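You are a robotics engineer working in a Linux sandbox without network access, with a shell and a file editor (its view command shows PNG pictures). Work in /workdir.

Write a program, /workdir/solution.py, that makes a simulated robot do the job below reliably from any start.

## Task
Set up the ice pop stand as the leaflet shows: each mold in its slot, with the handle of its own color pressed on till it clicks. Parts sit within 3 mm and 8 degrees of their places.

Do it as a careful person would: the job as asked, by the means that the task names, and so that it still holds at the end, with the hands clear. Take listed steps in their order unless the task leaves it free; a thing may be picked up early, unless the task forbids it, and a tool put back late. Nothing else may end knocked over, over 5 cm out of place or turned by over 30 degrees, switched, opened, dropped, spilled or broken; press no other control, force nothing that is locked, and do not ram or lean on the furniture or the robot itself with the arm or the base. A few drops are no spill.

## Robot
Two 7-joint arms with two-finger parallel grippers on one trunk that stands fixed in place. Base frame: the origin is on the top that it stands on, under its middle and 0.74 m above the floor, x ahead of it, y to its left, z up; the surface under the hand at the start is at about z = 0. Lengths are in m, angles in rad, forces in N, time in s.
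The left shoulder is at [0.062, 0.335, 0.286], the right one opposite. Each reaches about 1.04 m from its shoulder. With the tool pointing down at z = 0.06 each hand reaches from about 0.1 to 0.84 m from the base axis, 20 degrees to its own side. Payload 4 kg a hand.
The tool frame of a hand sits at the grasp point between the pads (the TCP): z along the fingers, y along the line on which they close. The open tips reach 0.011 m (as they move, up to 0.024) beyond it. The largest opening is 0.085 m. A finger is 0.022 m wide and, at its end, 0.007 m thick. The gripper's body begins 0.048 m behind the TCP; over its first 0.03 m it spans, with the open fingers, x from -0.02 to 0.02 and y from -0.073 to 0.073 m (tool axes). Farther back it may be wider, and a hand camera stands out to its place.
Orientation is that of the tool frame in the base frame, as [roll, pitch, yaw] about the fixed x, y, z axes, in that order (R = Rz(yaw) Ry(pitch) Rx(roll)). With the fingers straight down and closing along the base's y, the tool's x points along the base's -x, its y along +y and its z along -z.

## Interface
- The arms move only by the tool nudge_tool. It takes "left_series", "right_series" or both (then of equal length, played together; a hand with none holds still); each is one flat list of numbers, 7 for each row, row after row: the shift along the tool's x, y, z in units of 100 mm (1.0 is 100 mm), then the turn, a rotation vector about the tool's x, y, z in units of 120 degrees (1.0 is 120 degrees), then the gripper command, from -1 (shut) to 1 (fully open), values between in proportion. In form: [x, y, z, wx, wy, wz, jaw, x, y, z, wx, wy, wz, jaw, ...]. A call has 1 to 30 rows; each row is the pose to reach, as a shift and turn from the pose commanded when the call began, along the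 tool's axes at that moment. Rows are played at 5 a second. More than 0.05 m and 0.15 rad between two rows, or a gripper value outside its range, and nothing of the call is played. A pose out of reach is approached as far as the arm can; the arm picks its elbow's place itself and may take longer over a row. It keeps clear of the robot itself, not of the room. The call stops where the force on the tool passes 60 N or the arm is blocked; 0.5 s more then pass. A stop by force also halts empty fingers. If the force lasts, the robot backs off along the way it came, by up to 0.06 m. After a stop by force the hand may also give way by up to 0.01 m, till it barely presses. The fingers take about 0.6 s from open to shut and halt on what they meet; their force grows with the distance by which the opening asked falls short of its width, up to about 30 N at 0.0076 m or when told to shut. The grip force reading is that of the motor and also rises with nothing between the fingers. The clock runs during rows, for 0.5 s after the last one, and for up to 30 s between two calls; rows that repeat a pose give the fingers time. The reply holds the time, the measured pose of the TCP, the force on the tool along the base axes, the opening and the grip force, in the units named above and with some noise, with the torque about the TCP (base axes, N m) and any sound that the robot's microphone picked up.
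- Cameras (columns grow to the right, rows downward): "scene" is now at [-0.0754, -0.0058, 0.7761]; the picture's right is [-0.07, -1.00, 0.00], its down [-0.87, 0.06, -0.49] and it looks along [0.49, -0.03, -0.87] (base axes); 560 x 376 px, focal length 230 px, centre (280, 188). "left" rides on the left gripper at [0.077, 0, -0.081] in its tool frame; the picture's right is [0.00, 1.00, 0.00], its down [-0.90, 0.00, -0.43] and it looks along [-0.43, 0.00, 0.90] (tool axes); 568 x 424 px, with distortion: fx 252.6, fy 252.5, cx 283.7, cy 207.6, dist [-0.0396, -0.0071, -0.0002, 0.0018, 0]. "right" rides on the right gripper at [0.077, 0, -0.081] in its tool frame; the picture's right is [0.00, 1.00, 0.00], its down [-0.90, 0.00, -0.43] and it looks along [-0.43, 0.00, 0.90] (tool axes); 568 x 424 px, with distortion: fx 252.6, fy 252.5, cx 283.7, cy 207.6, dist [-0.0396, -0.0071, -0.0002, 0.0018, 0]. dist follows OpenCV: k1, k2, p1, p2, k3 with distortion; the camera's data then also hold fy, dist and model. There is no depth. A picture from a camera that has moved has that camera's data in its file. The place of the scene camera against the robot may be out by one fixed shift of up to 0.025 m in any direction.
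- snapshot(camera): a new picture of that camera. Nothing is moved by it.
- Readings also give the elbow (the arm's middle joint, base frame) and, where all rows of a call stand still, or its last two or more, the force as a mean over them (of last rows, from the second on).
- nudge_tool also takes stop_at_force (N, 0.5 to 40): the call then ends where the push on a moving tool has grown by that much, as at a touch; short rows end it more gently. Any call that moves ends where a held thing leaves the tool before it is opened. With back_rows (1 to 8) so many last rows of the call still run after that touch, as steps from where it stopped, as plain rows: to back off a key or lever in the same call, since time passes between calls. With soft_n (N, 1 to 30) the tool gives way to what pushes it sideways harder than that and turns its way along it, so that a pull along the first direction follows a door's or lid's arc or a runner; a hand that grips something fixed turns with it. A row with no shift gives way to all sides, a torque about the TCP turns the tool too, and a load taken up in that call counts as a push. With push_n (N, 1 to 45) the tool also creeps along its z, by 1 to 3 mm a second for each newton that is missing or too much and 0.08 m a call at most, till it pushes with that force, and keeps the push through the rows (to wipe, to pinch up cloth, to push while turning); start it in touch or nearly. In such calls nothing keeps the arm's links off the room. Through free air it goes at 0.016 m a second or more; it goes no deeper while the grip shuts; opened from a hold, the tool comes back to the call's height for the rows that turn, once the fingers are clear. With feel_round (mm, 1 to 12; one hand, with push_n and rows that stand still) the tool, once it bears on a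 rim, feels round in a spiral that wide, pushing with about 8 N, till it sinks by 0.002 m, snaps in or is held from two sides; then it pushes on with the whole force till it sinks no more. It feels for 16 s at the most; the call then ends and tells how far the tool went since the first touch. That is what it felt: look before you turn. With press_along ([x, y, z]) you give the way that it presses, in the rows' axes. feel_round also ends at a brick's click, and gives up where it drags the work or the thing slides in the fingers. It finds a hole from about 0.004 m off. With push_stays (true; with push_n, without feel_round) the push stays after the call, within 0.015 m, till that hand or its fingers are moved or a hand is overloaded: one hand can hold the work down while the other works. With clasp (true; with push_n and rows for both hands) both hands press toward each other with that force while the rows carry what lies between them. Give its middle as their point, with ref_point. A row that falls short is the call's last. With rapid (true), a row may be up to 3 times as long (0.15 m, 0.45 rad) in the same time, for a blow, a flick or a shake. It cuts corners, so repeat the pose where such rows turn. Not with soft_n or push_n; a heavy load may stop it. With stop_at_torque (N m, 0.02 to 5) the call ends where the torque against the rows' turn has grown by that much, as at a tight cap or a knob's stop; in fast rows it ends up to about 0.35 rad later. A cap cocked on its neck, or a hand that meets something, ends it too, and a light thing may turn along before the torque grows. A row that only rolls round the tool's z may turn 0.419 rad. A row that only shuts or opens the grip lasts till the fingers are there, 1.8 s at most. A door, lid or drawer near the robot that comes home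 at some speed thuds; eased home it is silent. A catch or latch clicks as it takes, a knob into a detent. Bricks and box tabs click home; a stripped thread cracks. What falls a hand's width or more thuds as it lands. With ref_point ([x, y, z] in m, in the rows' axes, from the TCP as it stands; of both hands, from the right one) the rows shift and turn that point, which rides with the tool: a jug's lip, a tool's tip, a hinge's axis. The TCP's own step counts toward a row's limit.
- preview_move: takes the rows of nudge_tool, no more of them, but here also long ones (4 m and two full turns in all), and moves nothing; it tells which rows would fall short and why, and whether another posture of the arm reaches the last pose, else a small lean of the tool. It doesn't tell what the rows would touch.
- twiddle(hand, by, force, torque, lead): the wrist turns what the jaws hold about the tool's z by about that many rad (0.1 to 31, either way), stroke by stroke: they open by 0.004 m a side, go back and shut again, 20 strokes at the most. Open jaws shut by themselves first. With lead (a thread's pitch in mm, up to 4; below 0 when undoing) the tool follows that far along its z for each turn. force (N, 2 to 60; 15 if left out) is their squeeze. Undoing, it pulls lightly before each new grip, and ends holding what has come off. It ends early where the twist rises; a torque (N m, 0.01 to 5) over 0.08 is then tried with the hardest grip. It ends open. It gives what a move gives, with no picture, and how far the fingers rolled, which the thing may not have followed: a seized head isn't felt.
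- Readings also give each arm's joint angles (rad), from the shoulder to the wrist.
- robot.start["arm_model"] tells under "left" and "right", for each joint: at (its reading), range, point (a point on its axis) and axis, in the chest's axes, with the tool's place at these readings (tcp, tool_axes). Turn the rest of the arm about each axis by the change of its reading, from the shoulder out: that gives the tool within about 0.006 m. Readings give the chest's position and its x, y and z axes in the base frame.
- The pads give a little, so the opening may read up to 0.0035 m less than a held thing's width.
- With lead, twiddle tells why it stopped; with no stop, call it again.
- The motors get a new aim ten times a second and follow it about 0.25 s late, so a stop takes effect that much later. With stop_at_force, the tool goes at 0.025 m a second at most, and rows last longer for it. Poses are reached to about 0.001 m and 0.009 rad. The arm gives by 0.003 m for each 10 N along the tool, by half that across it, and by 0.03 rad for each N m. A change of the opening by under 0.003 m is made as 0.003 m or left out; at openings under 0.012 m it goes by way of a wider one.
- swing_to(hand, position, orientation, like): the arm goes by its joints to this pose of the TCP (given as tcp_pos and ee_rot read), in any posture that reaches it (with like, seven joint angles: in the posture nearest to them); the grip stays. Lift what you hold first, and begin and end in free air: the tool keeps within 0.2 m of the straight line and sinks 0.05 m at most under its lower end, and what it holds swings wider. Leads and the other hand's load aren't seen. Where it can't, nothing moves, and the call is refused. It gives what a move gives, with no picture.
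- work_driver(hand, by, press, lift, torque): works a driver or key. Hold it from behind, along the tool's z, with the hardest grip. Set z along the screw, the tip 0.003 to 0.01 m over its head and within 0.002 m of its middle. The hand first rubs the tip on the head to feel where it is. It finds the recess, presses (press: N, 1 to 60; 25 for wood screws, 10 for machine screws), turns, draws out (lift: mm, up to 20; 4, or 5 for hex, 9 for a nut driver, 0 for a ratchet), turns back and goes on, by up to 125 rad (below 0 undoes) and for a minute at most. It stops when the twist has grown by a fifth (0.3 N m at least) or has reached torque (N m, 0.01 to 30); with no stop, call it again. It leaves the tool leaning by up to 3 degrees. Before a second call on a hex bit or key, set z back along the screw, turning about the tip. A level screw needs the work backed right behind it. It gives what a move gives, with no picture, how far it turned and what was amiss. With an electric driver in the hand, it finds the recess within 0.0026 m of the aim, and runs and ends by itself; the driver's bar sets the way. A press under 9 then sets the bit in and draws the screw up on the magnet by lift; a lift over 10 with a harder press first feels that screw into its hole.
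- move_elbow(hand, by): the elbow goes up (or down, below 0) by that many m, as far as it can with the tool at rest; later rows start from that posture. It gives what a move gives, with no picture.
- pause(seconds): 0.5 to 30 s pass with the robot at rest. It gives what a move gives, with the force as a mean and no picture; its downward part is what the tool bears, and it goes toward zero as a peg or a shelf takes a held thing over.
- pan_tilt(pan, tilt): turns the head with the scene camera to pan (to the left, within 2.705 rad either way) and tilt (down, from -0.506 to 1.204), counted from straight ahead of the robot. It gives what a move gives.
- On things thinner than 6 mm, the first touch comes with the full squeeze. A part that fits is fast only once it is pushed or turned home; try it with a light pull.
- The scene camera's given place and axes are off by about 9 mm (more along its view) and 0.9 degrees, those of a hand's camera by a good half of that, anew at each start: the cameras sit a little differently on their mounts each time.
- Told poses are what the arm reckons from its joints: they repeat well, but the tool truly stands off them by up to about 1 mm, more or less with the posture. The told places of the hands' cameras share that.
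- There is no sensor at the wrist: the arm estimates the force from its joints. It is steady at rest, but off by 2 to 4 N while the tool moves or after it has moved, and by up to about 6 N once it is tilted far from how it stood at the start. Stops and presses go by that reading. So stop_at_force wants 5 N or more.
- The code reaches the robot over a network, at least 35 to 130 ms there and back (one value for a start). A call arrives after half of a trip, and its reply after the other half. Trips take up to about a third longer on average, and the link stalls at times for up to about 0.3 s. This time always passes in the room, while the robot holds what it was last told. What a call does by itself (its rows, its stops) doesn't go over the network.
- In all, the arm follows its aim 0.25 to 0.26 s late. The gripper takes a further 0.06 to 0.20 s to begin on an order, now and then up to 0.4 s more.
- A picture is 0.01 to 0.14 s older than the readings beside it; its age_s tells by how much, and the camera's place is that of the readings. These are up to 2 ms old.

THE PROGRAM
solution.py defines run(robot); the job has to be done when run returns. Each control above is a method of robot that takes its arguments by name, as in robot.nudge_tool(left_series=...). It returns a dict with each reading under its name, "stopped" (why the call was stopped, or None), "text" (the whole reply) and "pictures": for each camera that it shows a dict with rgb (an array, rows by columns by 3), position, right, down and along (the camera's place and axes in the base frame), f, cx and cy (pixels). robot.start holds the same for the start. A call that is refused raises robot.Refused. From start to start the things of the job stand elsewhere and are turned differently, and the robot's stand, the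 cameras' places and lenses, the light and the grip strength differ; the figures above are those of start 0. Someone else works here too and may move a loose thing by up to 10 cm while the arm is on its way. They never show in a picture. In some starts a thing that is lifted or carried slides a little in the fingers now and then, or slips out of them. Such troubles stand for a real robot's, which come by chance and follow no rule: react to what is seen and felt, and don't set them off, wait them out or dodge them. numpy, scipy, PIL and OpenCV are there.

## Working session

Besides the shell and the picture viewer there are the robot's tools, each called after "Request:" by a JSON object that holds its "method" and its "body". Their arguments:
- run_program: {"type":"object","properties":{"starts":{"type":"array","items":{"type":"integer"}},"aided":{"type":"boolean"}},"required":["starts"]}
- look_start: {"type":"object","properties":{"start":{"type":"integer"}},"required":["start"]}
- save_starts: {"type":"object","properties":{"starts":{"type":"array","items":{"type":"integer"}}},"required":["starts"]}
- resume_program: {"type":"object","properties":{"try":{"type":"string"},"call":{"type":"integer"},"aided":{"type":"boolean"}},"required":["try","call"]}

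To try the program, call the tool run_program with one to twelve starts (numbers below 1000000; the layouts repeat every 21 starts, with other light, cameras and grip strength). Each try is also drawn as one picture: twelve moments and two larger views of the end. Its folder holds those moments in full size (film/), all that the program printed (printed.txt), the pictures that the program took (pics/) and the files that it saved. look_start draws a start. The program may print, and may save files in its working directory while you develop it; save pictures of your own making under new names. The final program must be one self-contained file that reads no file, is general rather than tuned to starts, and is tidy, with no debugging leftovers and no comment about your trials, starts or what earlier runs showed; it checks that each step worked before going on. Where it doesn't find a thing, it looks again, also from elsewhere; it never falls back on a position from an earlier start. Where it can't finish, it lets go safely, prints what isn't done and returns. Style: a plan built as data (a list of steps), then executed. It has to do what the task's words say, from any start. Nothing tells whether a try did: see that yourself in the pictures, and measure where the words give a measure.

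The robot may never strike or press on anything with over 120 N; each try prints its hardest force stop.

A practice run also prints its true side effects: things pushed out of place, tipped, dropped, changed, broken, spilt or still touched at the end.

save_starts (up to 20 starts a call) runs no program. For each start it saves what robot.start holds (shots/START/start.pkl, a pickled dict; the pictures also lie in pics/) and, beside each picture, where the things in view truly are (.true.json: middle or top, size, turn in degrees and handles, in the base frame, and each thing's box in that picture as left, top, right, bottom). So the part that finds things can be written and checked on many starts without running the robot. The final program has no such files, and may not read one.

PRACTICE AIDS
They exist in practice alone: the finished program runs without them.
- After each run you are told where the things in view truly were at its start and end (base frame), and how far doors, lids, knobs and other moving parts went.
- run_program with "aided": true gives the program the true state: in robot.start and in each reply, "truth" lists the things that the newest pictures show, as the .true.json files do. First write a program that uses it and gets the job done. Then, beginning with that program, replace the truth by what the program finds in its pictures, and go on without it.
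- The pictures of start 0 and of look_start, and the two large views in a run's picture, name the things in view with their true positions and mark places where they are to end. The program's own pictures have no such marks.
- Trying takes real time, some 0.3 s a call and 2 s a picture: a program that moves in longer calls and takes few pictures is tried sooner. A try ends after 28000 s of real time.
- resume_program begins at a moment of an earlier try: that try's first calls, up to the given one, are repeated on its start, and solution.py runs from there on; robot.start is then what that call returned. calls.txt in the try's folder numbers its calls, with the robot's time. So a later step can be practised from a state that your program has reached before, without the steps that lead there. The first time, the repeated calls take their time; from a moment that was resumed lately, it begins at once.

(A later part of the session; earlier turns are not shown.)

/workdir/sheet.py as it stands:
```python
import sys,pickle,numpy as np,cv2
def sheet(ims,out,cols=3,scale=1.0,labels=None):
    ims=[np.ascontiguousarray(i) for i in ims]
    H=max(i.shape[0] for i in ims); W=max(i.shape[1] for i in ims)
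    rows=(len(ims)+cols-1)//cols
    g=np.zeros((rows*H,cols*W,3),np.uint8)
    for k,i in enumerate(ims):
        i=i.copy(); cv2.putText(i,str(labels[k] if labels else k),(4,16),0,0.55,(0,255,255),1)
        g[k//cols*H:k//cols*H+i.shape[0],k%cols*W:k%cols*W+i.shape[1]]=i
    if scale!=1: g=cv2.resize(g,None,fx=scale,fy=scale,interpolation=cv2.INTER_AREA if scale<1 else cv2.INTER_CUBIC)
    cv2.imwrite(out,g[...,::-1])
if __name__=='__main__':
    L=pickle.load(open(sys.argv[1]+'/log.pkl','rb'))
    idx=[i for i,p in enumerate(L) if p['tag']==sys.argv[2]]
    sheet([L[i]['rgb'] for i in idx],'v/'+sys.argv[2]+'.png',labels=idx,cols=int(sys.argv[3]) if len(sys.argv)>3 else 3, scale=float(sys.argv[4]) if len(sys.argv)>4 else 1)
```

```bash
cd /workdir; ls; cat build.sh; wc -l src/*; cat src/_head.py src/a_math.py src/b_shapes.py
```

```text
__pycache__
build.sh
cal0.py
core.py
dev.py
fix0.pkl
geo2.py
handgeo.py
kin_check.py
lib0.py
pics
runs
shape0.py
sheet.py
shots
solution.py
src
start0
t1.py
v
vis0.py
#!/bin/sh
cd /workdir
python3 - <<'PY'
import glob
parts=[open(f).read().strip('\n') for f in sorted(glob.glob('src/*.py'))]
open('core.py','w').write('\n\n\n'.join(parts)+'\n')
PY
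    7 src/_head.py
   78 src/a_math.py
  103 src/b_shapes.py
   63 src/c_kin.py
  176 src/d_arm.py
  427 total
"""Sets up the ice pop stand as its leaflet shows."""

import cv2
import numpy as np
from scipy import ndimage
from scipy.optimize import least_squares
from scipy.spatial.transform import Rotation
# ---------------------------------------------------------------- geometry

MM = 0.001
X, Y, Z = np.eye(3)


class Trouble(Exception):
    """A step did not work out; it may be tried again after another look."""


def unit(v):
    return v / np.maximum(np.linalg.norm(v, axis=-1, keepdims=True), 1e-12)


def frame(R=np.eye(3), p=(0, 0, 0)):
    """Homogeneous transforms from rotations and positions (both may be batches)."""
    R, p = np.asarray(R, float), np.asarray(p, float)
    T = np.zeros(np.broadcast_shapes(R.shape[:-2], p.shape[:-1]) + (4, 4))
    T[..., :3, :3], T[..., :3, 3], T[..., 3, 3] = R, p, 1
    return T


def shift(p):
    return frame(p=p)


def turn(w):
    """Rotation matrices from rotation vectors."""
    w = np.asarray(w, float)
    return Rotation.from_rotvec(w.reshape(-1, 3)).as_matrix().reshape(w.shape + (3,))


def spin(axis, degrees):
    return frame(turn(np.multiply.outer(np.radians(degrees), axis)))


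def rotvec(R):
    R = R[..., :3, :3]
    return Rotation.from_matrix(R.reshape(-1, 3, 3)).as_rotvec().reshape(R.shape[:-1])


def nudged(T, step):
    """T shifted by step[:3] and turned about its own origin by step[3:], in the outer frame."""
    return frame(turn(step[..., 3:]) @ T[..., :3, :3], T[..., :3, 3] + step[..., :3])


def difference(A, B):
    """The step that takes A to B."""
    w = rotvec(B[..., :3, :3] @ np.swapaxes(A[..., :3, :3], -1, -2))
    return np.concatenate([B[..., :3, 3] - A[..., :3, 3], w], -1)


def apart(A, B):
    """Distance (m) and angle (degrees) between two poses."""
    d = difference(A, B)
    return np.linalg.norm(d[..., :3], axis=-1), np.degrees(np.linalg.norm(d[..., 3:], axis=-1))


def inv(T):
    R = np.swapaxes(T[..., :3, :3], -1, -2)
    return frame(R, -(R @ T[..., :3, 3:])[..., 0])


def carry(T, P):
    """Points P (n, 3) through the transforms T."""
    return P @ np.swapaxes(T[..., :3, :3], -1, -2) + T[..., None, :3, 3]


def grid(*axes):
    return np.stack(np.meshgrid(*axes, indexing="ij"), -1).reshape(-1, len(axes))


def wrap(angle):
    return (angle + np.pi) % (2 * np.pi) - np.pi


FLIP = spin(Z, 180)
DOWN = spin(Y, 180)
# ---------------------------------------------------------------- shapes

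class Solids:
    """A set of boxes with rounded edges: poses, half sizes and rounding radii."""

    def __init__(self, T, half, radius):
        self.T, self.half, self.radius = T, half, radius

    @staticmethod
    def boxes(*spans):
        """From spans (x0, x1, y0, y1, z0, z1) in mm."""
        s = np.sort(np.array(spans, float).reshape(-1, 3, 2)) * MM
        return Solids(shift(s.mean(2)), np.diff(s)[..., 0] / 2, np.zeros(len(s)))

    @staticmethod
    def rod(a, b, radius):
        z = unit(b - a + 1e-9 * Z)
        x = unit(np.cross(z, X if abs(z[0]) < 0.7 else Y))
        T = frame(np.c_[x, np.cross(z, x), z], (a + b) / 2)
        return Solids(T[None], Z[None] * np.linalg.norm(b - a) / 2, np.array([radius]))

    @staticmethod
    def join(sets):
        sets = [Solids.boxes(), *sets]
        return Solids(*(np.concatenate([getattr(s, k) for s in sets]) for k in ("T", "half", "radius")))

    def __add__(self, other):
        return Solids.join([self, other])

    def __getitem__(self, keep):
        return Solids(self.T[keep], self.half[keep], self.radius[keep])

    def at(self, T):
        return Solids(T @ self.T, self.half, self.radius)

    def local(self, P):
        R, p = self.T[:, :3, :3], self.T[:, :3, 3]
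        return (P @ R.transpose(1, 2, 0).reshape(3, -1)).reshape(len(P), 3, len(p)) - np.einsum("bi,bij->jb", p, R)

    def gaps(self, P):
        """Signed distance of each point from each box."""
        d = np.abs(self.local(P)) - self.half.T
        return np.sqrt((np.maximum(d, 0) ** 2).sum(1)) + np.minimum(d.max(1), 0) - self.radius

    def distance(self, P, within=0.03):
        """Distance of the points (..., 3) from the nearest box; exact up to `within`."""
        flat = P.reshape(-1, 3)
        result = np.full(len(flat), float(within))
        cells = np.floor(flat / 0.08).astype(int) @ [1, 1000, 1000000] if len(flat) > 3000 else np.zeros(len(flat))
        order = np.argsort(cells, kind="stable")
        for group in np.split(order, np.flatnonzero(np.diff(cells[order])) + 1) if len(flat) else ():
            low, high = flat[group].min(0), flat[group].max(0)
            near = self.gaps((low + high)[None] / 2)[0] < np.linalg.norm(high - low) / 2 + within
            if near.any():
                result[group] = np.minimum(self[near].gaps(flat[group]).min(1), within)
        return result.reshape(P.shape[:-1])

    def hide(self, eye, P, grow=0.0):
        """Whether each point is hidden from the eye by a box."""
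        start, half = self.local(eye[None]), self.half.T + self.radius + grow
        ray = self.local(P) - start + 1e-12
        a, b = (-half - start) / ray, (half - start) / ray
        enter, leave = np.minimum(a, b).max(1), np.maximum(a, b).min(1)
        return ((enter < leave) & (enter < 1) & (enter > 0)).any(1)

    def skin(self, spacing):
        """Points on the faces of the boxes."""
        points = []
        for T, half, step in zip(self.T, self.half, np.broadcast_to(spacing, len(self.T))):
            g = grid(*(np.linspace(-1, 1, int(np.ceil(2 * h / step)) + 1) for h in half))
            points.append(carry(T, g[np.abs(g).max(1) > 0.999] * half))
        return np.vstack(points)


def loft(*sections):
    """Corners of a convex body through rounded rectangles (half x, half y, corner radius, z), in mm."""
    angle = np.radians(np.add.outer([0, 90, 180, 270], [0, 30, 60, 90])).ravel()
    sx, sy = np.repeat([[1, -1, -1, 1], [1, 1, -1, -1]], 4, axis=1)
    return MM * np.vstack([np.c_[sx * (a - r) + r * np.cos(angle), sy * (b - r) + r * np.sin(angle), z + 0 * angle]
                           for a, b, r, z in sections])


def finger_tip(gap):
    """How far the finger tips reach beyond the TCP at this opening."""
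    return np.sqrt(0.057 ** 2 - (gap / 2 - 0.0063) ** 2) - 0.033


def hand_solids(gap):
    """The gripper and its camera in the tool frame; the two pads come first."""
    g, t = gap / 2 / MM, finger_tip(gap) / MM
    finger = [(11, g, g + 7, t - 38, t), (8, g + 7, g + 13, t - 42, t - 6), (19.5, g + 1, g + 31, t - 58, t - 41),
              (19.5, g - 3, max(g + 32, 50), t - 74, t - 58), (19.5, 20, max(g + 32, 64), -92, t - 74)]
    spans = [(-x, x, side * y0, side * y1, z0, z1) for x, y0, y1, z0, z1 in finger for side in (1, -1)]
    return Solids.boxes(*spans, (-20, 20, -42, 42, -100, -48), (-36, 36, -36, 36, -200, -99),
                        (-60, -28, -14, 14, -122, -82), (28, 76, -47, 47, -176, -131), (36, 100, -14, 14, -124, -82))


def hand_points(gap, coarse=False):
    return hand_solids(gap).skin(0.04 if coarse else MM * np.r_[[5.5] * 4, 11, 11, [20] * 11])


FULL_GAP = 0.0852
TRUNK = Solids.rod(0 * Z, 0.85 * Z, 0.052)
```

```bash
cd /workdir; cat src/c_kin.py src/d_arm.py; cat dev.py
```

```text
# ---------------------------------------------------------------- kinematics

class Chain:
    """Forward and inverse kinematics of one arm, from the robot's own arm model."""

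    ROLLS = np.array([0, -0.45, 0.45, -0.9, 0.9, -1.35, 1.35])

    def __init__(self, model, chest):
        self.low, self.high = np.array(model["range"]).T
        self.axis = unit(np.array(model["axis"]) @ chest[:3, :3].T)
        self.point = carry(chest, np.array(model["point"]))
        self.tool = chest @ frame(Rotation.from_matrix(np.array(model["tool_axes"]).T).as_matrix(), model["tcp"])
        self.point, self.axis, self.tool = self.forward(-np.array(model["at"]))
        self.shoulder = np.r_[self.point[0, :2], self.point[1, 2]]
        self.upper, self.lower, self.reach = np.diff(np.r_[self.point[1::2, 2], self.tool[2, 3]])

    def forward(self, q):
        """Joint points, joint axes and tool pose for joint angles q (..., 7)."""
        R, p = np.eye(3), np.zeros(3)
        points, axes = np.empty(q.shape + (3,)), np.empty(q.shape + (3,))
        for j, (axis, point) in enumerate(zip(self.axis, self.point)):
            points[..., j, :], axes[..., j, :] = R @ point + p, R @ axis
            K, a = np.cross(np.eye(3), axis), q[..., j, None, None]
            R = R @ (np.eye(3) + np.sin(a) * K + (1 - np.cos(a)) * (K @ K))
            p = points[..., j, :] - R @ point
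        return points, axes, frame(R, p) @ self.tool

    def follow(self, q, T, rounds=3):
        """The least joint motion from q that brings the tool to T, and whether it gets there."""
        for k in range(rounds + 1):
            points, axes, tool = self.forward(q)
            error = difference(tool, T)
            if k == rounds:
                return q, (np.abs(error) < [MM, MM, MM, 0.005, 0.005, 0.005]).all(-1) & (self.slack(q) > 0.05)
            J = np.concatenate([np.cross(axes, tool[..., None, :3, 3] - points), axes], -1)
            step = J @ np.linalg.solve(np.swapaxes(J, -1, -2) @ J + 1e-4 * np.eye(6), error[..., None])
            q = q + np.clip(step[..., 0], -0.3, 0.3)

    def slack(self, q):
        return np.minimum(q - self.low, self.high - q).min(-1)

    def postures(self, T):
        """Elbow-up solutions for the poses T (n, 4, 4): index of the pose and joint angles of each."""
        index, roll, side = grid(np.arange(len(T)), self.ROLLS, [1, -1]).T
        index = index.astype(int)
        w = T[index, :3, 3] - self.reach * T[index, :3, 2] - self.shoulder
        bend = ((w ** 2).sum(1) - self.upper ** 2 - self.lower ** 2) / (2 * self.upper * self.lower)
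        elbow = np.arccos(np.clip(bend, -1, 1))
        vx, vy = self.lower * np.sin(elbow) * [np.cos(roll), np.sin(roll)]
        vz = self.upper + self.lower * np.cos(elbow)
        rise = w[:, 2] / np.hypot(vx, vz)
        lean = np.arccos(np.clip(rise, -1, 1)) - np.arctan2(vx, vz)
        swivel = np.arctan2(w[:, 1], w[:, 0]) - np.arctan2(vy, vx * np.cos(lean) + vz * np.sin(lean))
        arm = turn(np.outer(swivel, Z)) @ turn(np.outer(lean, Y)) @ turn(np.outer(roll, Z)) @ turn(np.outer(elbow, Y))
        M = np.swapaxes(arm, 1, 2) @ T[index, :3, :3] @ self.tool[:3, :3].T
        wrist = (np.arctan2(side * M[:, 1, 2], side * M[:, 0, 2]), side * np.arccos(np.clip(M[:, 2, 2], -1, 1)),
                 np.arctan2(side * M[:, 2, 1], -side * M[:, 2, 0]))
        q = wrap(np.stack([swivel, lean, roll, elbow, *wrist], 1)) * np.sign(self.axis.sum(1))
        keep = (np.abs(bend) < 0.97) & (np.abs(rise) < 1) & (self.slack(q) > 0.03)
        if not keep.any():
            return index[keep], q[keep]
        q, good = self.follow(q[keep], T[index[keep]])
        return index[keep][good], q[good]
# ---------------------------------------------------------------- one arm

class Arm:
    """Collision checks, routes and motions of one arm."""

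    # Balls along upper arm, forearm and wrist: (link, share of its length, radius).
    BALLS = np.array([(0, .15, .062), (0, .3, .052), (0, .45, .05), (0, .6, .05), (0, .75, .056), (0, .88, .064),
                      (0, 1, .068), (1, .17, .062), (1, .34, .052), (1, .5, .046), (1, .67, .044), (1, .84, .052),
                      (1, 1, .056), (2, .15, .052), (2, .3, .044)])
    EFFORT = np.array([1.0, 1.2, 0.7, 0.8, 0.4, 0.5, 0.25])

    def __init__(self, name, link):
        self.name, self.link, self.other = name, link, None
        chest = frame(np.array(link.reading["chest axes"]).T, link.reading["chest position"])
        self.chain = Chain(link.reading["arm_model"][name], chest)
        top = self.chain.shoulder
        self.column = Solids.rod(top * [1, 1, 0], top, 0.048) + Solids.rod(top - 0.05 * Z, top, 0.066)
        self.jaw = 2 * self.gap / FULL_GAP - 1
        self.load = None
        self.hold = None

    def read(self, key):
        return np.array(self.link.reading[f"{self.name}_{key}"], float)

    @property
    def q(self):
        return self.read("joint angles")

    @property
    def gap(self):
        return float(np.clip(self.read("finger_gap"), 0, FULL_GAP))

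    @property
    def pose(self):
        return frame(Rotation.from_euler("xyz", self.read("ee_rot")).as_matrix(), self.read("tcp_pos"))

    def solids(self, q=None, gap=None):
        """The whole arm as an obstacle, as it stands or in the posture q."""
        points, _, tool = self.chain.forward(self.q if q is None else q)
        shoulder, elbow, wrist = points[1::2]
        tool = self.pose if q is None else tool
        rods = [(shoulder, elbow, 0.055), (elbow, elbow, 0.068), (elbow, wrist, 0.05), (wrist, wrist, 0.056),
                (wrist, wrist + 0.12 * tool[:3, 2], 0.044)]
        return Solids.join([hand_solids(self.gap if gap is None else gap).at(tool), self.column]
                           + [Solids.rod(*rod) for rod in rods])

    def cargo(self):
        """Points on the hand and on what it holds, in the tool frame."""
        points = hand_points(self.gap, coarse=True)
        return points if self.load is None else np.vstack([points, carry(self.hold, self.load.kind.skin)])

    def room(self, q, world, cargo):
        """Free space (up to 0.03 m) round the arm and the given tool-frame points in the postures q (n, 7)."""
        points, _, tool = self.chain.forward(q)
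        knots = np.concatenate([points[:, 1::2], tool[:, None, :3, 3]], 1)
        link, share, radius = self.BALLS.T
        link = link.astype(int)
        balls = knots[:, link] + share[:, None] * (knots[:, link + 1] - knots[:, link])
        hand = carry(tool, cargo)
        free = [world.distance(balls, 0.1) - radius, self.column.distance(balls[:, 8:], 0.1) - radius[8:],
                (world + self.column).distance(hand)]
        outer, size = np.concatenate([balls[:, 12:], hand], 1), np.r_[radius[12:], np.zeros(len(cargo))]
        along = unit(knots[:, 1] - knots[:, 0])[:, None]
        rel = outer - knots[:, :1]
        rel = rel - along * np.clip((rel * along).sum(2, keepdims=True), 0, self.chain.upper)
        free.append(np.linalg.norm(rel, axis=2) - size - 0.055)
        return np.concatenate(free, 1).min(1)

    def strain(self, q):
        """A cost for postures near joint limits, with a straight wrist or with the elbow far out."""
        slack = np.minimum(q - self.chain.low, self.chain.high - q)
        return (3 * np.maximum(0.35 - slack, 0).sum(-1) + np.maximum(0.35 - np.abs(q[..., 5]), 0)
                + 0.25 * np.abs(q[..., 2]) + 0.4 * (q[..., 5] < 0))

    def travel(self, q, start=None):
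        return np.linalg.norm((q - (self.q if start is None else start)) * self.EFFORT, axis=-1)

    def route(self, goal, world):
        """Postures that lead to the goal by straight, free lines in joint space; None if none are found."""
        start, cargo = self.q, self.cargo()
        ends = np.array([start, goal])
        tight = np.minimum(self.room(ends, world, cargo) - 2 * MM, 0.02)

        def free(a, b):
            q = np.linspace(a, b, int(self.travel(b, a) / 0.03) + 2)
            need = np.min([t + 0.04 * self.travel(q, end) for t, end in zip(tight, ends)], 0)
            return all((self.room(q[k::4], world, cargo) >= np.minimum(need[k::4], 0.02)).all()
                       for k in (2, 0, 1, 3) if k < len(q))

        if free(start, goal):
            return [goal]
        random = np.random.default_rng(0)
        trees = [[[start]], [[goal]]]
        for k in range(240):
            grow, meet = trees[k % 2], trees[1 - k % 2]
            aim = start + random.random() * (goal - start) + random.normal(size=7) * (0.2 + k / 300) - [0, 0.2, 0, 0.2, 0, 0, 0]
            aim = np.clip(aim, self.chain.low + 0.15, self.chain.high - 0.15)
            if self.room(aim[None], world, cargo)[0] < 0.02:
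                continue
            branch = min(grow, key=lambda b: self.travel(aim, b[-1]))
            if not free(branch[-1], aim):
                continue
            grow.append(branch + [aim])
            for mate in sorted(meet, key=lambda b: self.travel(aim, b[-1]))[:2]:
                if free(aim, mate[-1]):
                    path = (grow[-1] + mate[::-1])[::1 if k % 2 == 0 else -1]
                    short, i = [], 0
                    while i < len(path) - 1:
                        i = next(j for j in range(len(path) - 1, i, -1) if j == i + 1 or free(path[i], path[j]))
                        short.append(path[i])
                    return short
        return None

    def go(self, goal, world):
        """Swings to the posture, in legs over which the tool stays close to a straight line."""
        path = self.route(goal, world)
        if path is None:
            raise Trouble(f"no free route for the {self.name} arm")
        while path:
            start = self.q
            line = self.chain.forward(np.linspace(start, path[0], 13))[2][:, :3, 3]
            bow = np.linalg.norm(line - np.linspace(line[0], line[-1], 13), axis=1).max()
            if bow > 0.12 or line[:, 2].min() < min(line[0, 2], line[-1, 2]) - 0.03:
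                path.insert(0, (start + path[0]) / 2)
                continue
            q = path.pop(0)
            T = self.chain.forward(q)[2]
            self.link.call("swing_to", hand=self.name, position=T[:3, 3].tolist(), like=q.tolist(),
                           orientation=Rotation.from_matrix(T[:3, :3]).as_euler("xyz").tolist())
            if self.link.stopped or np.abs(self.q - q).max() > 0.35:
                raise Trouble(f"the {self.name} arm did not arrive: {self.link.stopped}")

    def line(self, T, q=None, start=None):
        """Postures along the straight way to T, and whether the arm can follow it."""
        q = self.q if q is None else q
        start = self.chain.forward(q)[2] if start is None else start
        step = difference(start, T)
        count = int(np.max(np.abs(step) / [0.025, 0.025, 0.025, 0.15, 0.15, 0.15])) + 1
        path, good = [], True
        for k in range(1, count + 1):
            q, ok = self.chain.follow(q, nudged(start, step * k / count), 2)
            path.append(q)
            good = good & ok
        return np.array(path), good

    def slide(self, T, pace=0.02, rest=0, **options):
        """Moves the tool straight to T, by `pace` a row; returns why it was stopped, if it was."""
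        step = difference(np.eye(4), inv(self.pose) @ T)
        count = int(max(np.linalg.norm(step[:3]) / pace, np.linalg.norm(step[3:]) / 0.1)) + 1
        if count + rest > 30:
            return self.slide(self.pose @ nudged(np.eye(4), step / 2), pace, **options) or self.slide(T, pace, rest, **options)
        share = np.minimum(np.arange(1, count + rest + 1) / count, 1)
        rows = np.c_[np.outer(share, step / np.repeat([0.1, np.radians(120)], 3)), np.full(len(share), self.jaw)]
        self.link.call("nudge_tool", **{f"{self.name}_series": rows.ravel().tolist()}, **options)
        return self.link.stopped

    def set_gap(self, gap):
        """Drives the fingers to this opening (0 shuts them with full force)."""
        self.jaw = float(np.clip(2 * gap / FULL_GAP - 1, -1, 1))
        self.link.call("nudge_tool", **{f"{self.name}_series": [0, 0, 0, 0, 0, 0, self.jaw] * 3})


class Link:
    """The calls to the robot and its newest readings."""

    def __init__(self, robot):
        self.robot, self.reading, self.stopped, self.text = robot, dict(robot.start), None, ""

    def call(self, name, **arguments):
        try:
            reply = getattr(self.robot, name)(**arguments)
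        except self.robot.Refused as why:
            raise Trouble(f"{name} was refused: {why}")
        self.reading.update(reply)
        self.stopped, self.text = reply["stopped"], reply["text"]
        return reply
"""Development wrapper: logs every call and reply."""
import pickle, time, sys, traceback
class Logged:
    def __init__(s, robot, path='calls.pkl'):
        s.robot=robot; s.Refused=robot.Refused; s.f=open(path,'wb'); s.n=0
        s.start=s._keep('start',{},robot.start)
    def _keep(s,name,args,r):
        pickle.dump((name,args,r,time.time()),s.f); s.f.flush()
        if isinstance(r,dict):
            s.truth=r.get('truth'); r={k:v for k,v in r.items() if k!='truth'}
        return r
    def __getattr__(s,name):
        def call(**a):
            try: r=getattr(s.robot,name)(**a)
            except s.Refused as e:
                s._keep(name,a,str(e)); raise
            s.n+=1
            return s._keep(name,a,r)
        return call
def load(path):
    out=[]
    with open(path,'rb') as f:
        while True:
            try: out.append(pickle.load(f))
            except (EOFError,pickle.UnpicklingError): return out
```

```bash
cd /workdir; cat lib0.py vis0.py cal0.py shape0.py; ls v runs runs/007* shots | head -120
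```

```text
import pickle, numpy as np
from scipy.spatial.transform import Rotation as Rot
def T_(R=None,p=(0,0,0)):
    T=np.eye(4)
    if R is not None: T[:3,:3]=R
    T[:3,3]=p; return T
def pose(r,h): return T_(Rot.from_euler('xyz', r[h+'_ee_rot']).as_matrix(), r[h+'_tcp_pos'])
DOWN=np.diag([-1.,1,-1])
def rz(d): return Rot.from_euler('z',d,degrees=True).as_matrix()
def ry(d): return Rot.from_euler('y',d,degrees=True).as_matrix()
def rx(d): return Rot.from_euler('x',d,degrees=True).as_matrix()
CAM=np.array([0.077,0,-0.081]); ALONG=np.array([-0.4327,0,0.9015])
def view(target,dist,yaw=0,pitch=0,roll=0):
    R=rz(yaw)@rx(roll)@ry(pitch)@DOWN
    return T_(R,np.array(target)-dist*R@ALONG-R@CAM)
class Bot:
    def __init__(s,robot):
        s.robot=robot; s.r=robot.start; s.cmd={h:pose(s.r,h) for h in('left','right')}; s.jaw={'left':1,'right':1}; s.log=[]
    def move(s,h,T,step=0.03,jaw=None,hold=1,**kw):
        if jaw is not None: s.jaw[h]=jaw
        A=s.cmd[h]; D=np.linalg.inv(A)@T; w=Rot.from_matrix(D[:3,:3]).as_rotvec()
        n=int(max(1,np.ceil(np.linalg.norm(D[:3,3])/step),np.ceil(np.linalg.norm(w)/0.14)))
        if n>28:
            s.move(h,A@T_(Rot.from_rotvec(w/2).as_matrix(),D[:3,3]/2),step,hold=0); return s.move(h,T,step,hold=hold,**kw)
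        rows=[]
        for k in list(range(1,n+1))+[n]*hold: rows+=list(D[:3,3]*k/n/0.1)+list(w*k/n/np.radians(120))+[s.jaw[h]]
        s.r=s.robot.nudge_tool(**{h+'_series':[float(x) for x in rows]},**kw)
        s.cmd[h]=T if not s.r['stopped'] else pose(s.r,h)
        E=np.linalg.inv(T)@pose(s.r,h)
        if s.r['stopped'] or np.linalg.norm(E[:3,3])>0.003: print('move',h,s.r['stopped'],E[:3,3].round(4), s.r['text'][:200].split('\n')[0]); s.cmd[h]=pose(s.r,h)
        return s.r
    def swing(s,h,T,**kw):
        s.r=s.robot.swing_to(hand=h,position=T[:3,3].tolist(),orientation=Rot.from_matrix(T[:3,:3]).as_euler('xyz').tolist(),**kw); s.cmd[h]=T
    def snap(s,c,tag=''):
        r=s.robot.snapshot(camera=c); p=dict(r['pictures'][c]); p['tag']=tag; p['cam']=c; p['truth']=r.get('truth')
        p['read']={k:v for k,v in s.r.items() if k not in('pictures','truth','arm_model')}
        s.log.append(p); return p
    def save(s): pickle.dump(s.log,open('log.pkl','wb'))
import pickle, numpy as np, cv2
from scipy.spatial.transform import Rotation as Rot
from scipy.optimize import least_squares
np.set_printoptions(precision=4, suppress=True, linewidth=170)
def T_(R=None,p=(0,0,0)):
    T=np.eye(4)
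    if R is not None: T[:3,:3]=R
    T[:3,3]=p; return T
def tw(x): return T_(Rot.from_rotvec(x[3:6]).as_matrix(),x[:3])
def rz(a): return Rot.from_euler('z',a).as_matrix()
def ap(T,P): return P@T[:3,:3].T+T[:3,3]
def told(p):
    R=np.c_[p['right'],p['down'],p['along']]; u,_,v=np.linalg.svd(R); return T_(u@v,p['position'])
def proj(p,T,P):
    Q=(P-T[:3,3])@T[:3,:3]; x=Q[...,0]/Q[...,2]; y=Q[...,1]/Q[...,2]
    k1,k2,p1,p2,k3=p.get('dist',np.zeros(5)); r=x*x+y*y; g=1+r*(k1+r*(k2+r*k3))
    return np.stack([p['f']*(x*g+2*p1*x*y+p2*(r+2*x*x))+p['cx'],p.get('fy',p['f'])*(y*g+p1*(r+2*y*y)+2*p2*x*y)+p['cy']],-1)
def samp(img,uv): return cv2.remap(img,uv[...,0].astype(np.float32),uv[...,1].astype(np.float32),cv2.INTER_LINEAR,borderMode=cv2.BORDER_REPLICATE)
from vis0 import *
L=pickle.load(open('runs/004_start0/log.pkl','rb'))
def holes(g):
    px,py,a,b=g
    P=[];N=[]
    for i in(-1,0,1):
        for j in(-.5,.5):
            for s in(-1,1):
                for t in np.linspace(-1,1,9): P.append([i*px+t*(a-.005),j*py+s*b,0]);N.append([0,s,0])
                for t in np.linspace(-1,1,5): P.append([i*px+s*a,j*py+t*(b-.005),0]);N.append([s,0,0])
    return np.array(P),np.array(N,float)
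out={}
for h in('left','right'):
    V=[p for p in L if p['tag']=='stand' and p['cam']==h]
    x=np.r_[np.zeros(6),0.315,-0.063,0.048,-np.pi/2,0.072,0.06,0.021,0.012]
    def model(x):
        P,N=holes(x[10:14]); S=T_(rz(x[9]),x[6:9]); return ap(S,P),N@S[:3,:3].T
    for rng in(10,8,5,3,2,2,2):
        obs=[]
        P,N=model(x)
        for p in V:
            T=told(p)@tw(x[:6]); u=proj(p,T,P); tn=np.cross(N,[0,0,1]); t=proj(p,T,P+1e-4*tn)-u; n=np.c_[t[:,1],-t[:,0]]; n/=np.linalg.norm(n,axis=1)[:,None]
            n*=np.sign(((proj(p,T,P+1e-4*N)-u)*n).sum(1))[:,None]
            s=np.arange(-rng-1,rng+1.01,0.25)
            g=cv2.GaussianBlur((p['rgb'].astype(np.float32).mean(2)/255)**2.2,(0,0),0.6)
            pr=samp(g,u[:,None]+s[None,:,None]*n[:,None]); d=pr[:,4:]-pr[:,:-4]; ss=s[2:-2]
            k=d[:,1:-1].argmax(1)+1; i=np.arange(len(k)); a,b,c=d[i,k-1],d[i,k],d[i,k+1]
            off=ss[k]+0.25*np.clip(0.5*(a-c)/np.minimum(a-2*b+c,-1e-9),-1,1)
            ok=(b>0.04)&(u[:,0]>3)&(u[:,0]<564)&(u[:,1]>3)&(u[:,1]<250)&(pr[:,-1]>0.35)
            obs.append((ok,(u+off[:,None]*n)[ok],n[ok]))
        def res(x):
            P,N=model(x)
            return np.concatenate([((proj(p,told(p)@tw(x[:6]),P[ok])-u)*n).sum(1) for p,(ok,u,n) in zip(V,obs)])
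        x=least_squares(res,x,loss='cauchy',f_scale=max(0.3,rng/5),x_scale=0.001).x
    r=res(x); print(h,'fix',x[:3]*1000,np.degrees(x[3:6]),'stand',x[6:9]*1000,np.degrees(x[9]),'geo',x[10:]*1000,'med',np.median(abs(r)),len(r))
    P,N=model(x)
    print([round(float(np.median(abs(((proj(p,told(p)@tw(x[:6]),P[ok])-u)*n).sum(1)))),2) for p,(ok,u,n) in zip(V,obs)])
    out[h]=tw(x[:6])
    p=V[0]; r_=p['read']; Tt=T_(Rot.from_euler('xyz',r_[h+'_ee_rot']).as_matrix(),r_[h+'_tcp_pos'])
    for p in V[:10]:
        r_=p['read']; Tt=T_(Rot.from_euler('xyz',r_[h+'_ee_rot']).as_matrix(),r_[h+'_tcp_pos']); M=np.linalg.inv(Tt)@told(p); print(M[:3,3]*1000,Rot.from_matrix(M[:3,:3]).as_euler('xyz',degrees=True),p['age_s'])
pickle.dump(out,open('fix0.pkl','wb'))
from vis0 import *
import sys
from sheet import sheet
L=pickle.load(open('runs/004_start0/log.pkl','rb')); FIX=pickle.load(open('fix0.pkl','rb'))
def ring(a,b,r,z,n=4):
    out=[]
    for q,(sx,sy) in enumerate(((1,1),(-1,1),(-1,-1),(1,-1))):
        for t in np.linspace(0,np.pi/2,n)+q*np.pi/2: out.append([sx*(a-r)+r*np.cos(t),sy*(b-r)+r*np.sin(t),z])
    return out
def loft(*secs): return np.array(sum([ring(*s) for s in secs],[]))/1000
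def mold(g): return [loft((g['a0'],g['b0'],g['r0'],0),(g['a1'],g['b1'],g['r1'],g['H']))]
def handle(g): return [
    loft((g['ta'],g['tb'],1,0),(g['sa'],g['sb'],g['sr'],g['tz']),(g['sa'],g['sb'],g['sr'],g['z1']+1)),
    loft((g['pa0'],g['pb0'],g['pr'],g['z1']),(g['pa'],g['pb'],g['pr'],g['z1']+2),(g['pa'],g['pb'],g['pr'],g['z2']+1)),
    loft((g['la0'],g['lb0'],g['lr'],g['z2']),(g['la'],g['lb'],g['lr'],g['z3'])),
    loft((g['ga0'],g['gb0'],g['gr'],g['z3']-1),(g['ga1'],g['gb1'],g['gr'],g['z4']),(g['ga2'],g['gb2'],g['gr'],g['z5']),(g['ga3'],g['gb3'],2,g['H']))]
def contour(p,T,parts,X,step=2.0):
    U=[proj(p,T,ap(X,q)) for q in parts]; H=[cv2.convexHull(u.astype(np.float32),returnPoints=False,clockwise=False)[:,0] for u in U]
    out=[];off=0
    for k,(u,h) in enumerate(zip(U,H)):
        for a,b in zip(h,np.roll(h,-1)):
            d=u[b]-u[a]; l=np.linalg.norm(d)
            if l<0.3: continue
            n=np.array([d[1],-d[0]])/l; m=max(1,int(l/step))
            for t in (np.arange(m)+.5)/m:
                c=u[a]+t*d
                if any(cv2.pointPolygonTest(U[j][H[j]].astype(np.float32),tuple(map(float,c+e*n)),True)>-0.3 for j in range(len(U)) if j!=k for e in(0,3)): continue
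                out.append((off+a,off+b,t,n[0],n[1],c[0],c[1],min(1,l/step)))
        off+=len(u)
    return np.array(out)
def hs(rgb):
    h=cv2.cvtColor(rgb,cv2.COLOR_RGB2HSV_FULL).astype(np.float32); return h[...,0]*360/256,h[...,1]/255,h[...,2]/255
RANGE={'yellow':(41,62,.5),'purple':(255,330,.3),'green':(80,150,.35),'blue':(195,240,.35),'red':(350,372,.6)}
def mask(p,c):
    h,s,v=hs(p['rgb']); lo,hi,sm=RANGE[c]; return ((((h-lo)%360)<hi-lo)&(s>sm)&(v>.12)).astype(np.float32)
def fit(shape,g,free,objs,name):
    x=np.r_[np.zeros(6*len(objs)),[g[k] for k in free]]
    def unpack(x):
        gg=dict(g); gg.update(zip(free,x[6*len(objs):])); return shape(gg),[o[1]@tw(x[6*i:6*i+6]*[1e-3,1e-3,1e-3,.02,.02,.02]) for i,o in enumerate(objs)],gg
    x0=x.copy()
    for it,rng in enumerate((8,6,4,3,2,2,2,1.5,1.5)):
        parts,X,gg=unpack(x); obs=[]
        for i,(c,_,idx) in enumerate(objs):
            for j in idx:
                p=L[j]; T=told(p)@FIX[p['cam']]; C=contour(p,T,parts,X[i]); n=C[:,3:5]; u=C[:,5:7]
                s=np.arange(-rng-2,rng+2.01,.25); pts=u[:,None]+s[None,:,None]*n[:,None]
                m=samp(cv2.GaussianBlur(mask(p,c),(0,0),.7),pts); d=m[:,:-16]-m[:,16:]; d=d-0.01*abs(s[8:-8]); k=d.argmax(1); a=np.arange(len(k)); ok=d[a,k]>.8
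                s0=s[8:-8][k]; s2=np.arange(-3,3.01,.25); rgb=samp(p['rgb'].astype(np.float32)/255,u[:,None]+(s0[:,None]+s2)[...,None]*n[:,None])**GAM
                A,B=rgb[:,:3].mean(1),rgb[:,-3:].mean(1); w=((rgb-B[:,None])*(A-B)[:,None]).sum(2)/(((A-B)**2).sum(1)[:,None]+1e-6)
                e=s0-3-.125+.25*np.clip(w,0,1).sum(1)
                ok&=(rgb[:,-1].max(1)>.2**GAM)&(u[:,0]>5)&(u[:,0]<562)&(u[:,1]>5)
                obs.append((i,p,T,C[ok],(u+e[:,None]*n)[ok]))
        def res(x):
            parts,X,_=unpack(x); V=np.vstack(parts); r=[]
            for i,p,T,C,u in obs:
                U=proj(p,T,ap(X[i],V)); q=U[C[:,0].astype(int)]*(1-C[:,2:3])+U[C[:,1].astype(int)]*C[:,2:3]; r.append(((q-u)*C[:,3:5]).sum(1)*C[:,7]**.5)
            return np.r_[np.concatenate(r),(x-x0)[6*len(objs):]*(0.3 if it>2 else 30)]
        x=least_squares(res,x,loss='soft_l1',f_scale=.4,max_nfev=8).x
    parts,X,gg=unpack(x); print({k:round(float(v),1) for k,v in gg.items()},np.median(abs(res(x))))
    for X_ in X: print(ap(X_,np.array([0,0,gg['H']/2000]))*1000,np.degrees(np.arctan2(X_[1,0],X_[0,0])),np.degrees(np.arccos(X_[2,2])),'lowest',ap(X_,np.vstack(parts))[:,2].min()*1000)
    ims=[]
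    for i,p,T,C,u in obs[:12]:
        C=contour(p,T,parts,X[i],1); c=C[:,5:7].mean(0); s=3; M=np.array([[s,0,200-s*c[0]],[0,s,200-s*c[1]]]); im=cv2.warpAffine(p['rgb'],M,(400,400),flags=cv2.INTER_CUBIC)
        for q in C[:,5:7]@M[:,:2].T+M[:,2]: cv2.circle(im,(int(round(q[0])),int(round(q[1]))),0,(0,0,255),-1)
        ims.append(im)
    sheet(ims,f'v/{name}.png',cols=4)
def place(c,yaw,tilt,H): 
    R=rz(np.radians(yaw))@Rot.from_euler('x',tilt,degrees=True).as_matrix(); return T_(R,np.array(c)-R[:,2]*H/2000)
GAM=float(sys.argv[1])
g=dict(a0=19,b0=9.5,r0=3,a1=23,b1=13,r1=4,H=82)
fit(mold,g,list(g),[('yellow',place([.338,.145,.045],111,0,82),[5,6,7,8,9,10,11,12]),('purple',place([.338,.22,.045],134,0,82),[5,6,7,12]),('green',place([.191,.126,.041],122,0,82),[7,8,10,11])],'fm')
g=dict(ta=4.5,tb=1.5,sa=6,sb=2.5,sr=1.5,tz=4,z1=50,pa0=19,pb0=9,pa=20,pb=10,pr=3,z2=56,z3=62,la0=25,lb0=15,la=27,lb=17,lr=4,ga0=9,gb0=4.5,gr=3,ga1=13,gb1=5,z4=90,ga2=11,gb2=5,z5=98,ga3=7,gb3=3,H=102)
fit(handle,g,list(g),[('yellow',place([.303,-.298,.023],114,108,102),[34,35,36,37,38,39,40,41,42,13,21,22]),('purple',place([.203,-.411,.014],108,75,102),[33,35,36,37,39,40,41]),('blue',place([.41,-.166,.019],160,108,102),[18,19,28,29])],'fh')
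runs:
003_start0
004_start0
006_start0
007_start0

runs/007_start0:
calls.pkl
calls.txt
film
film.png
log.txt
pics
printed.txt
solution.py

shots:
0
1
10
11
12
13
14
15
16
17
18
19
2
20
21
22
23
24
25
26
27
28
29
3
30
31
32
33
34
35
36
37
38
39
4
40
5
6
7
8
9

v:
a.png
b.png
fh.png
fm.png
handle.png
hands.png
jaw.png
l0.png
mold.png
r0.png
room.png
scene0.png
scene1.png
stand.png
```

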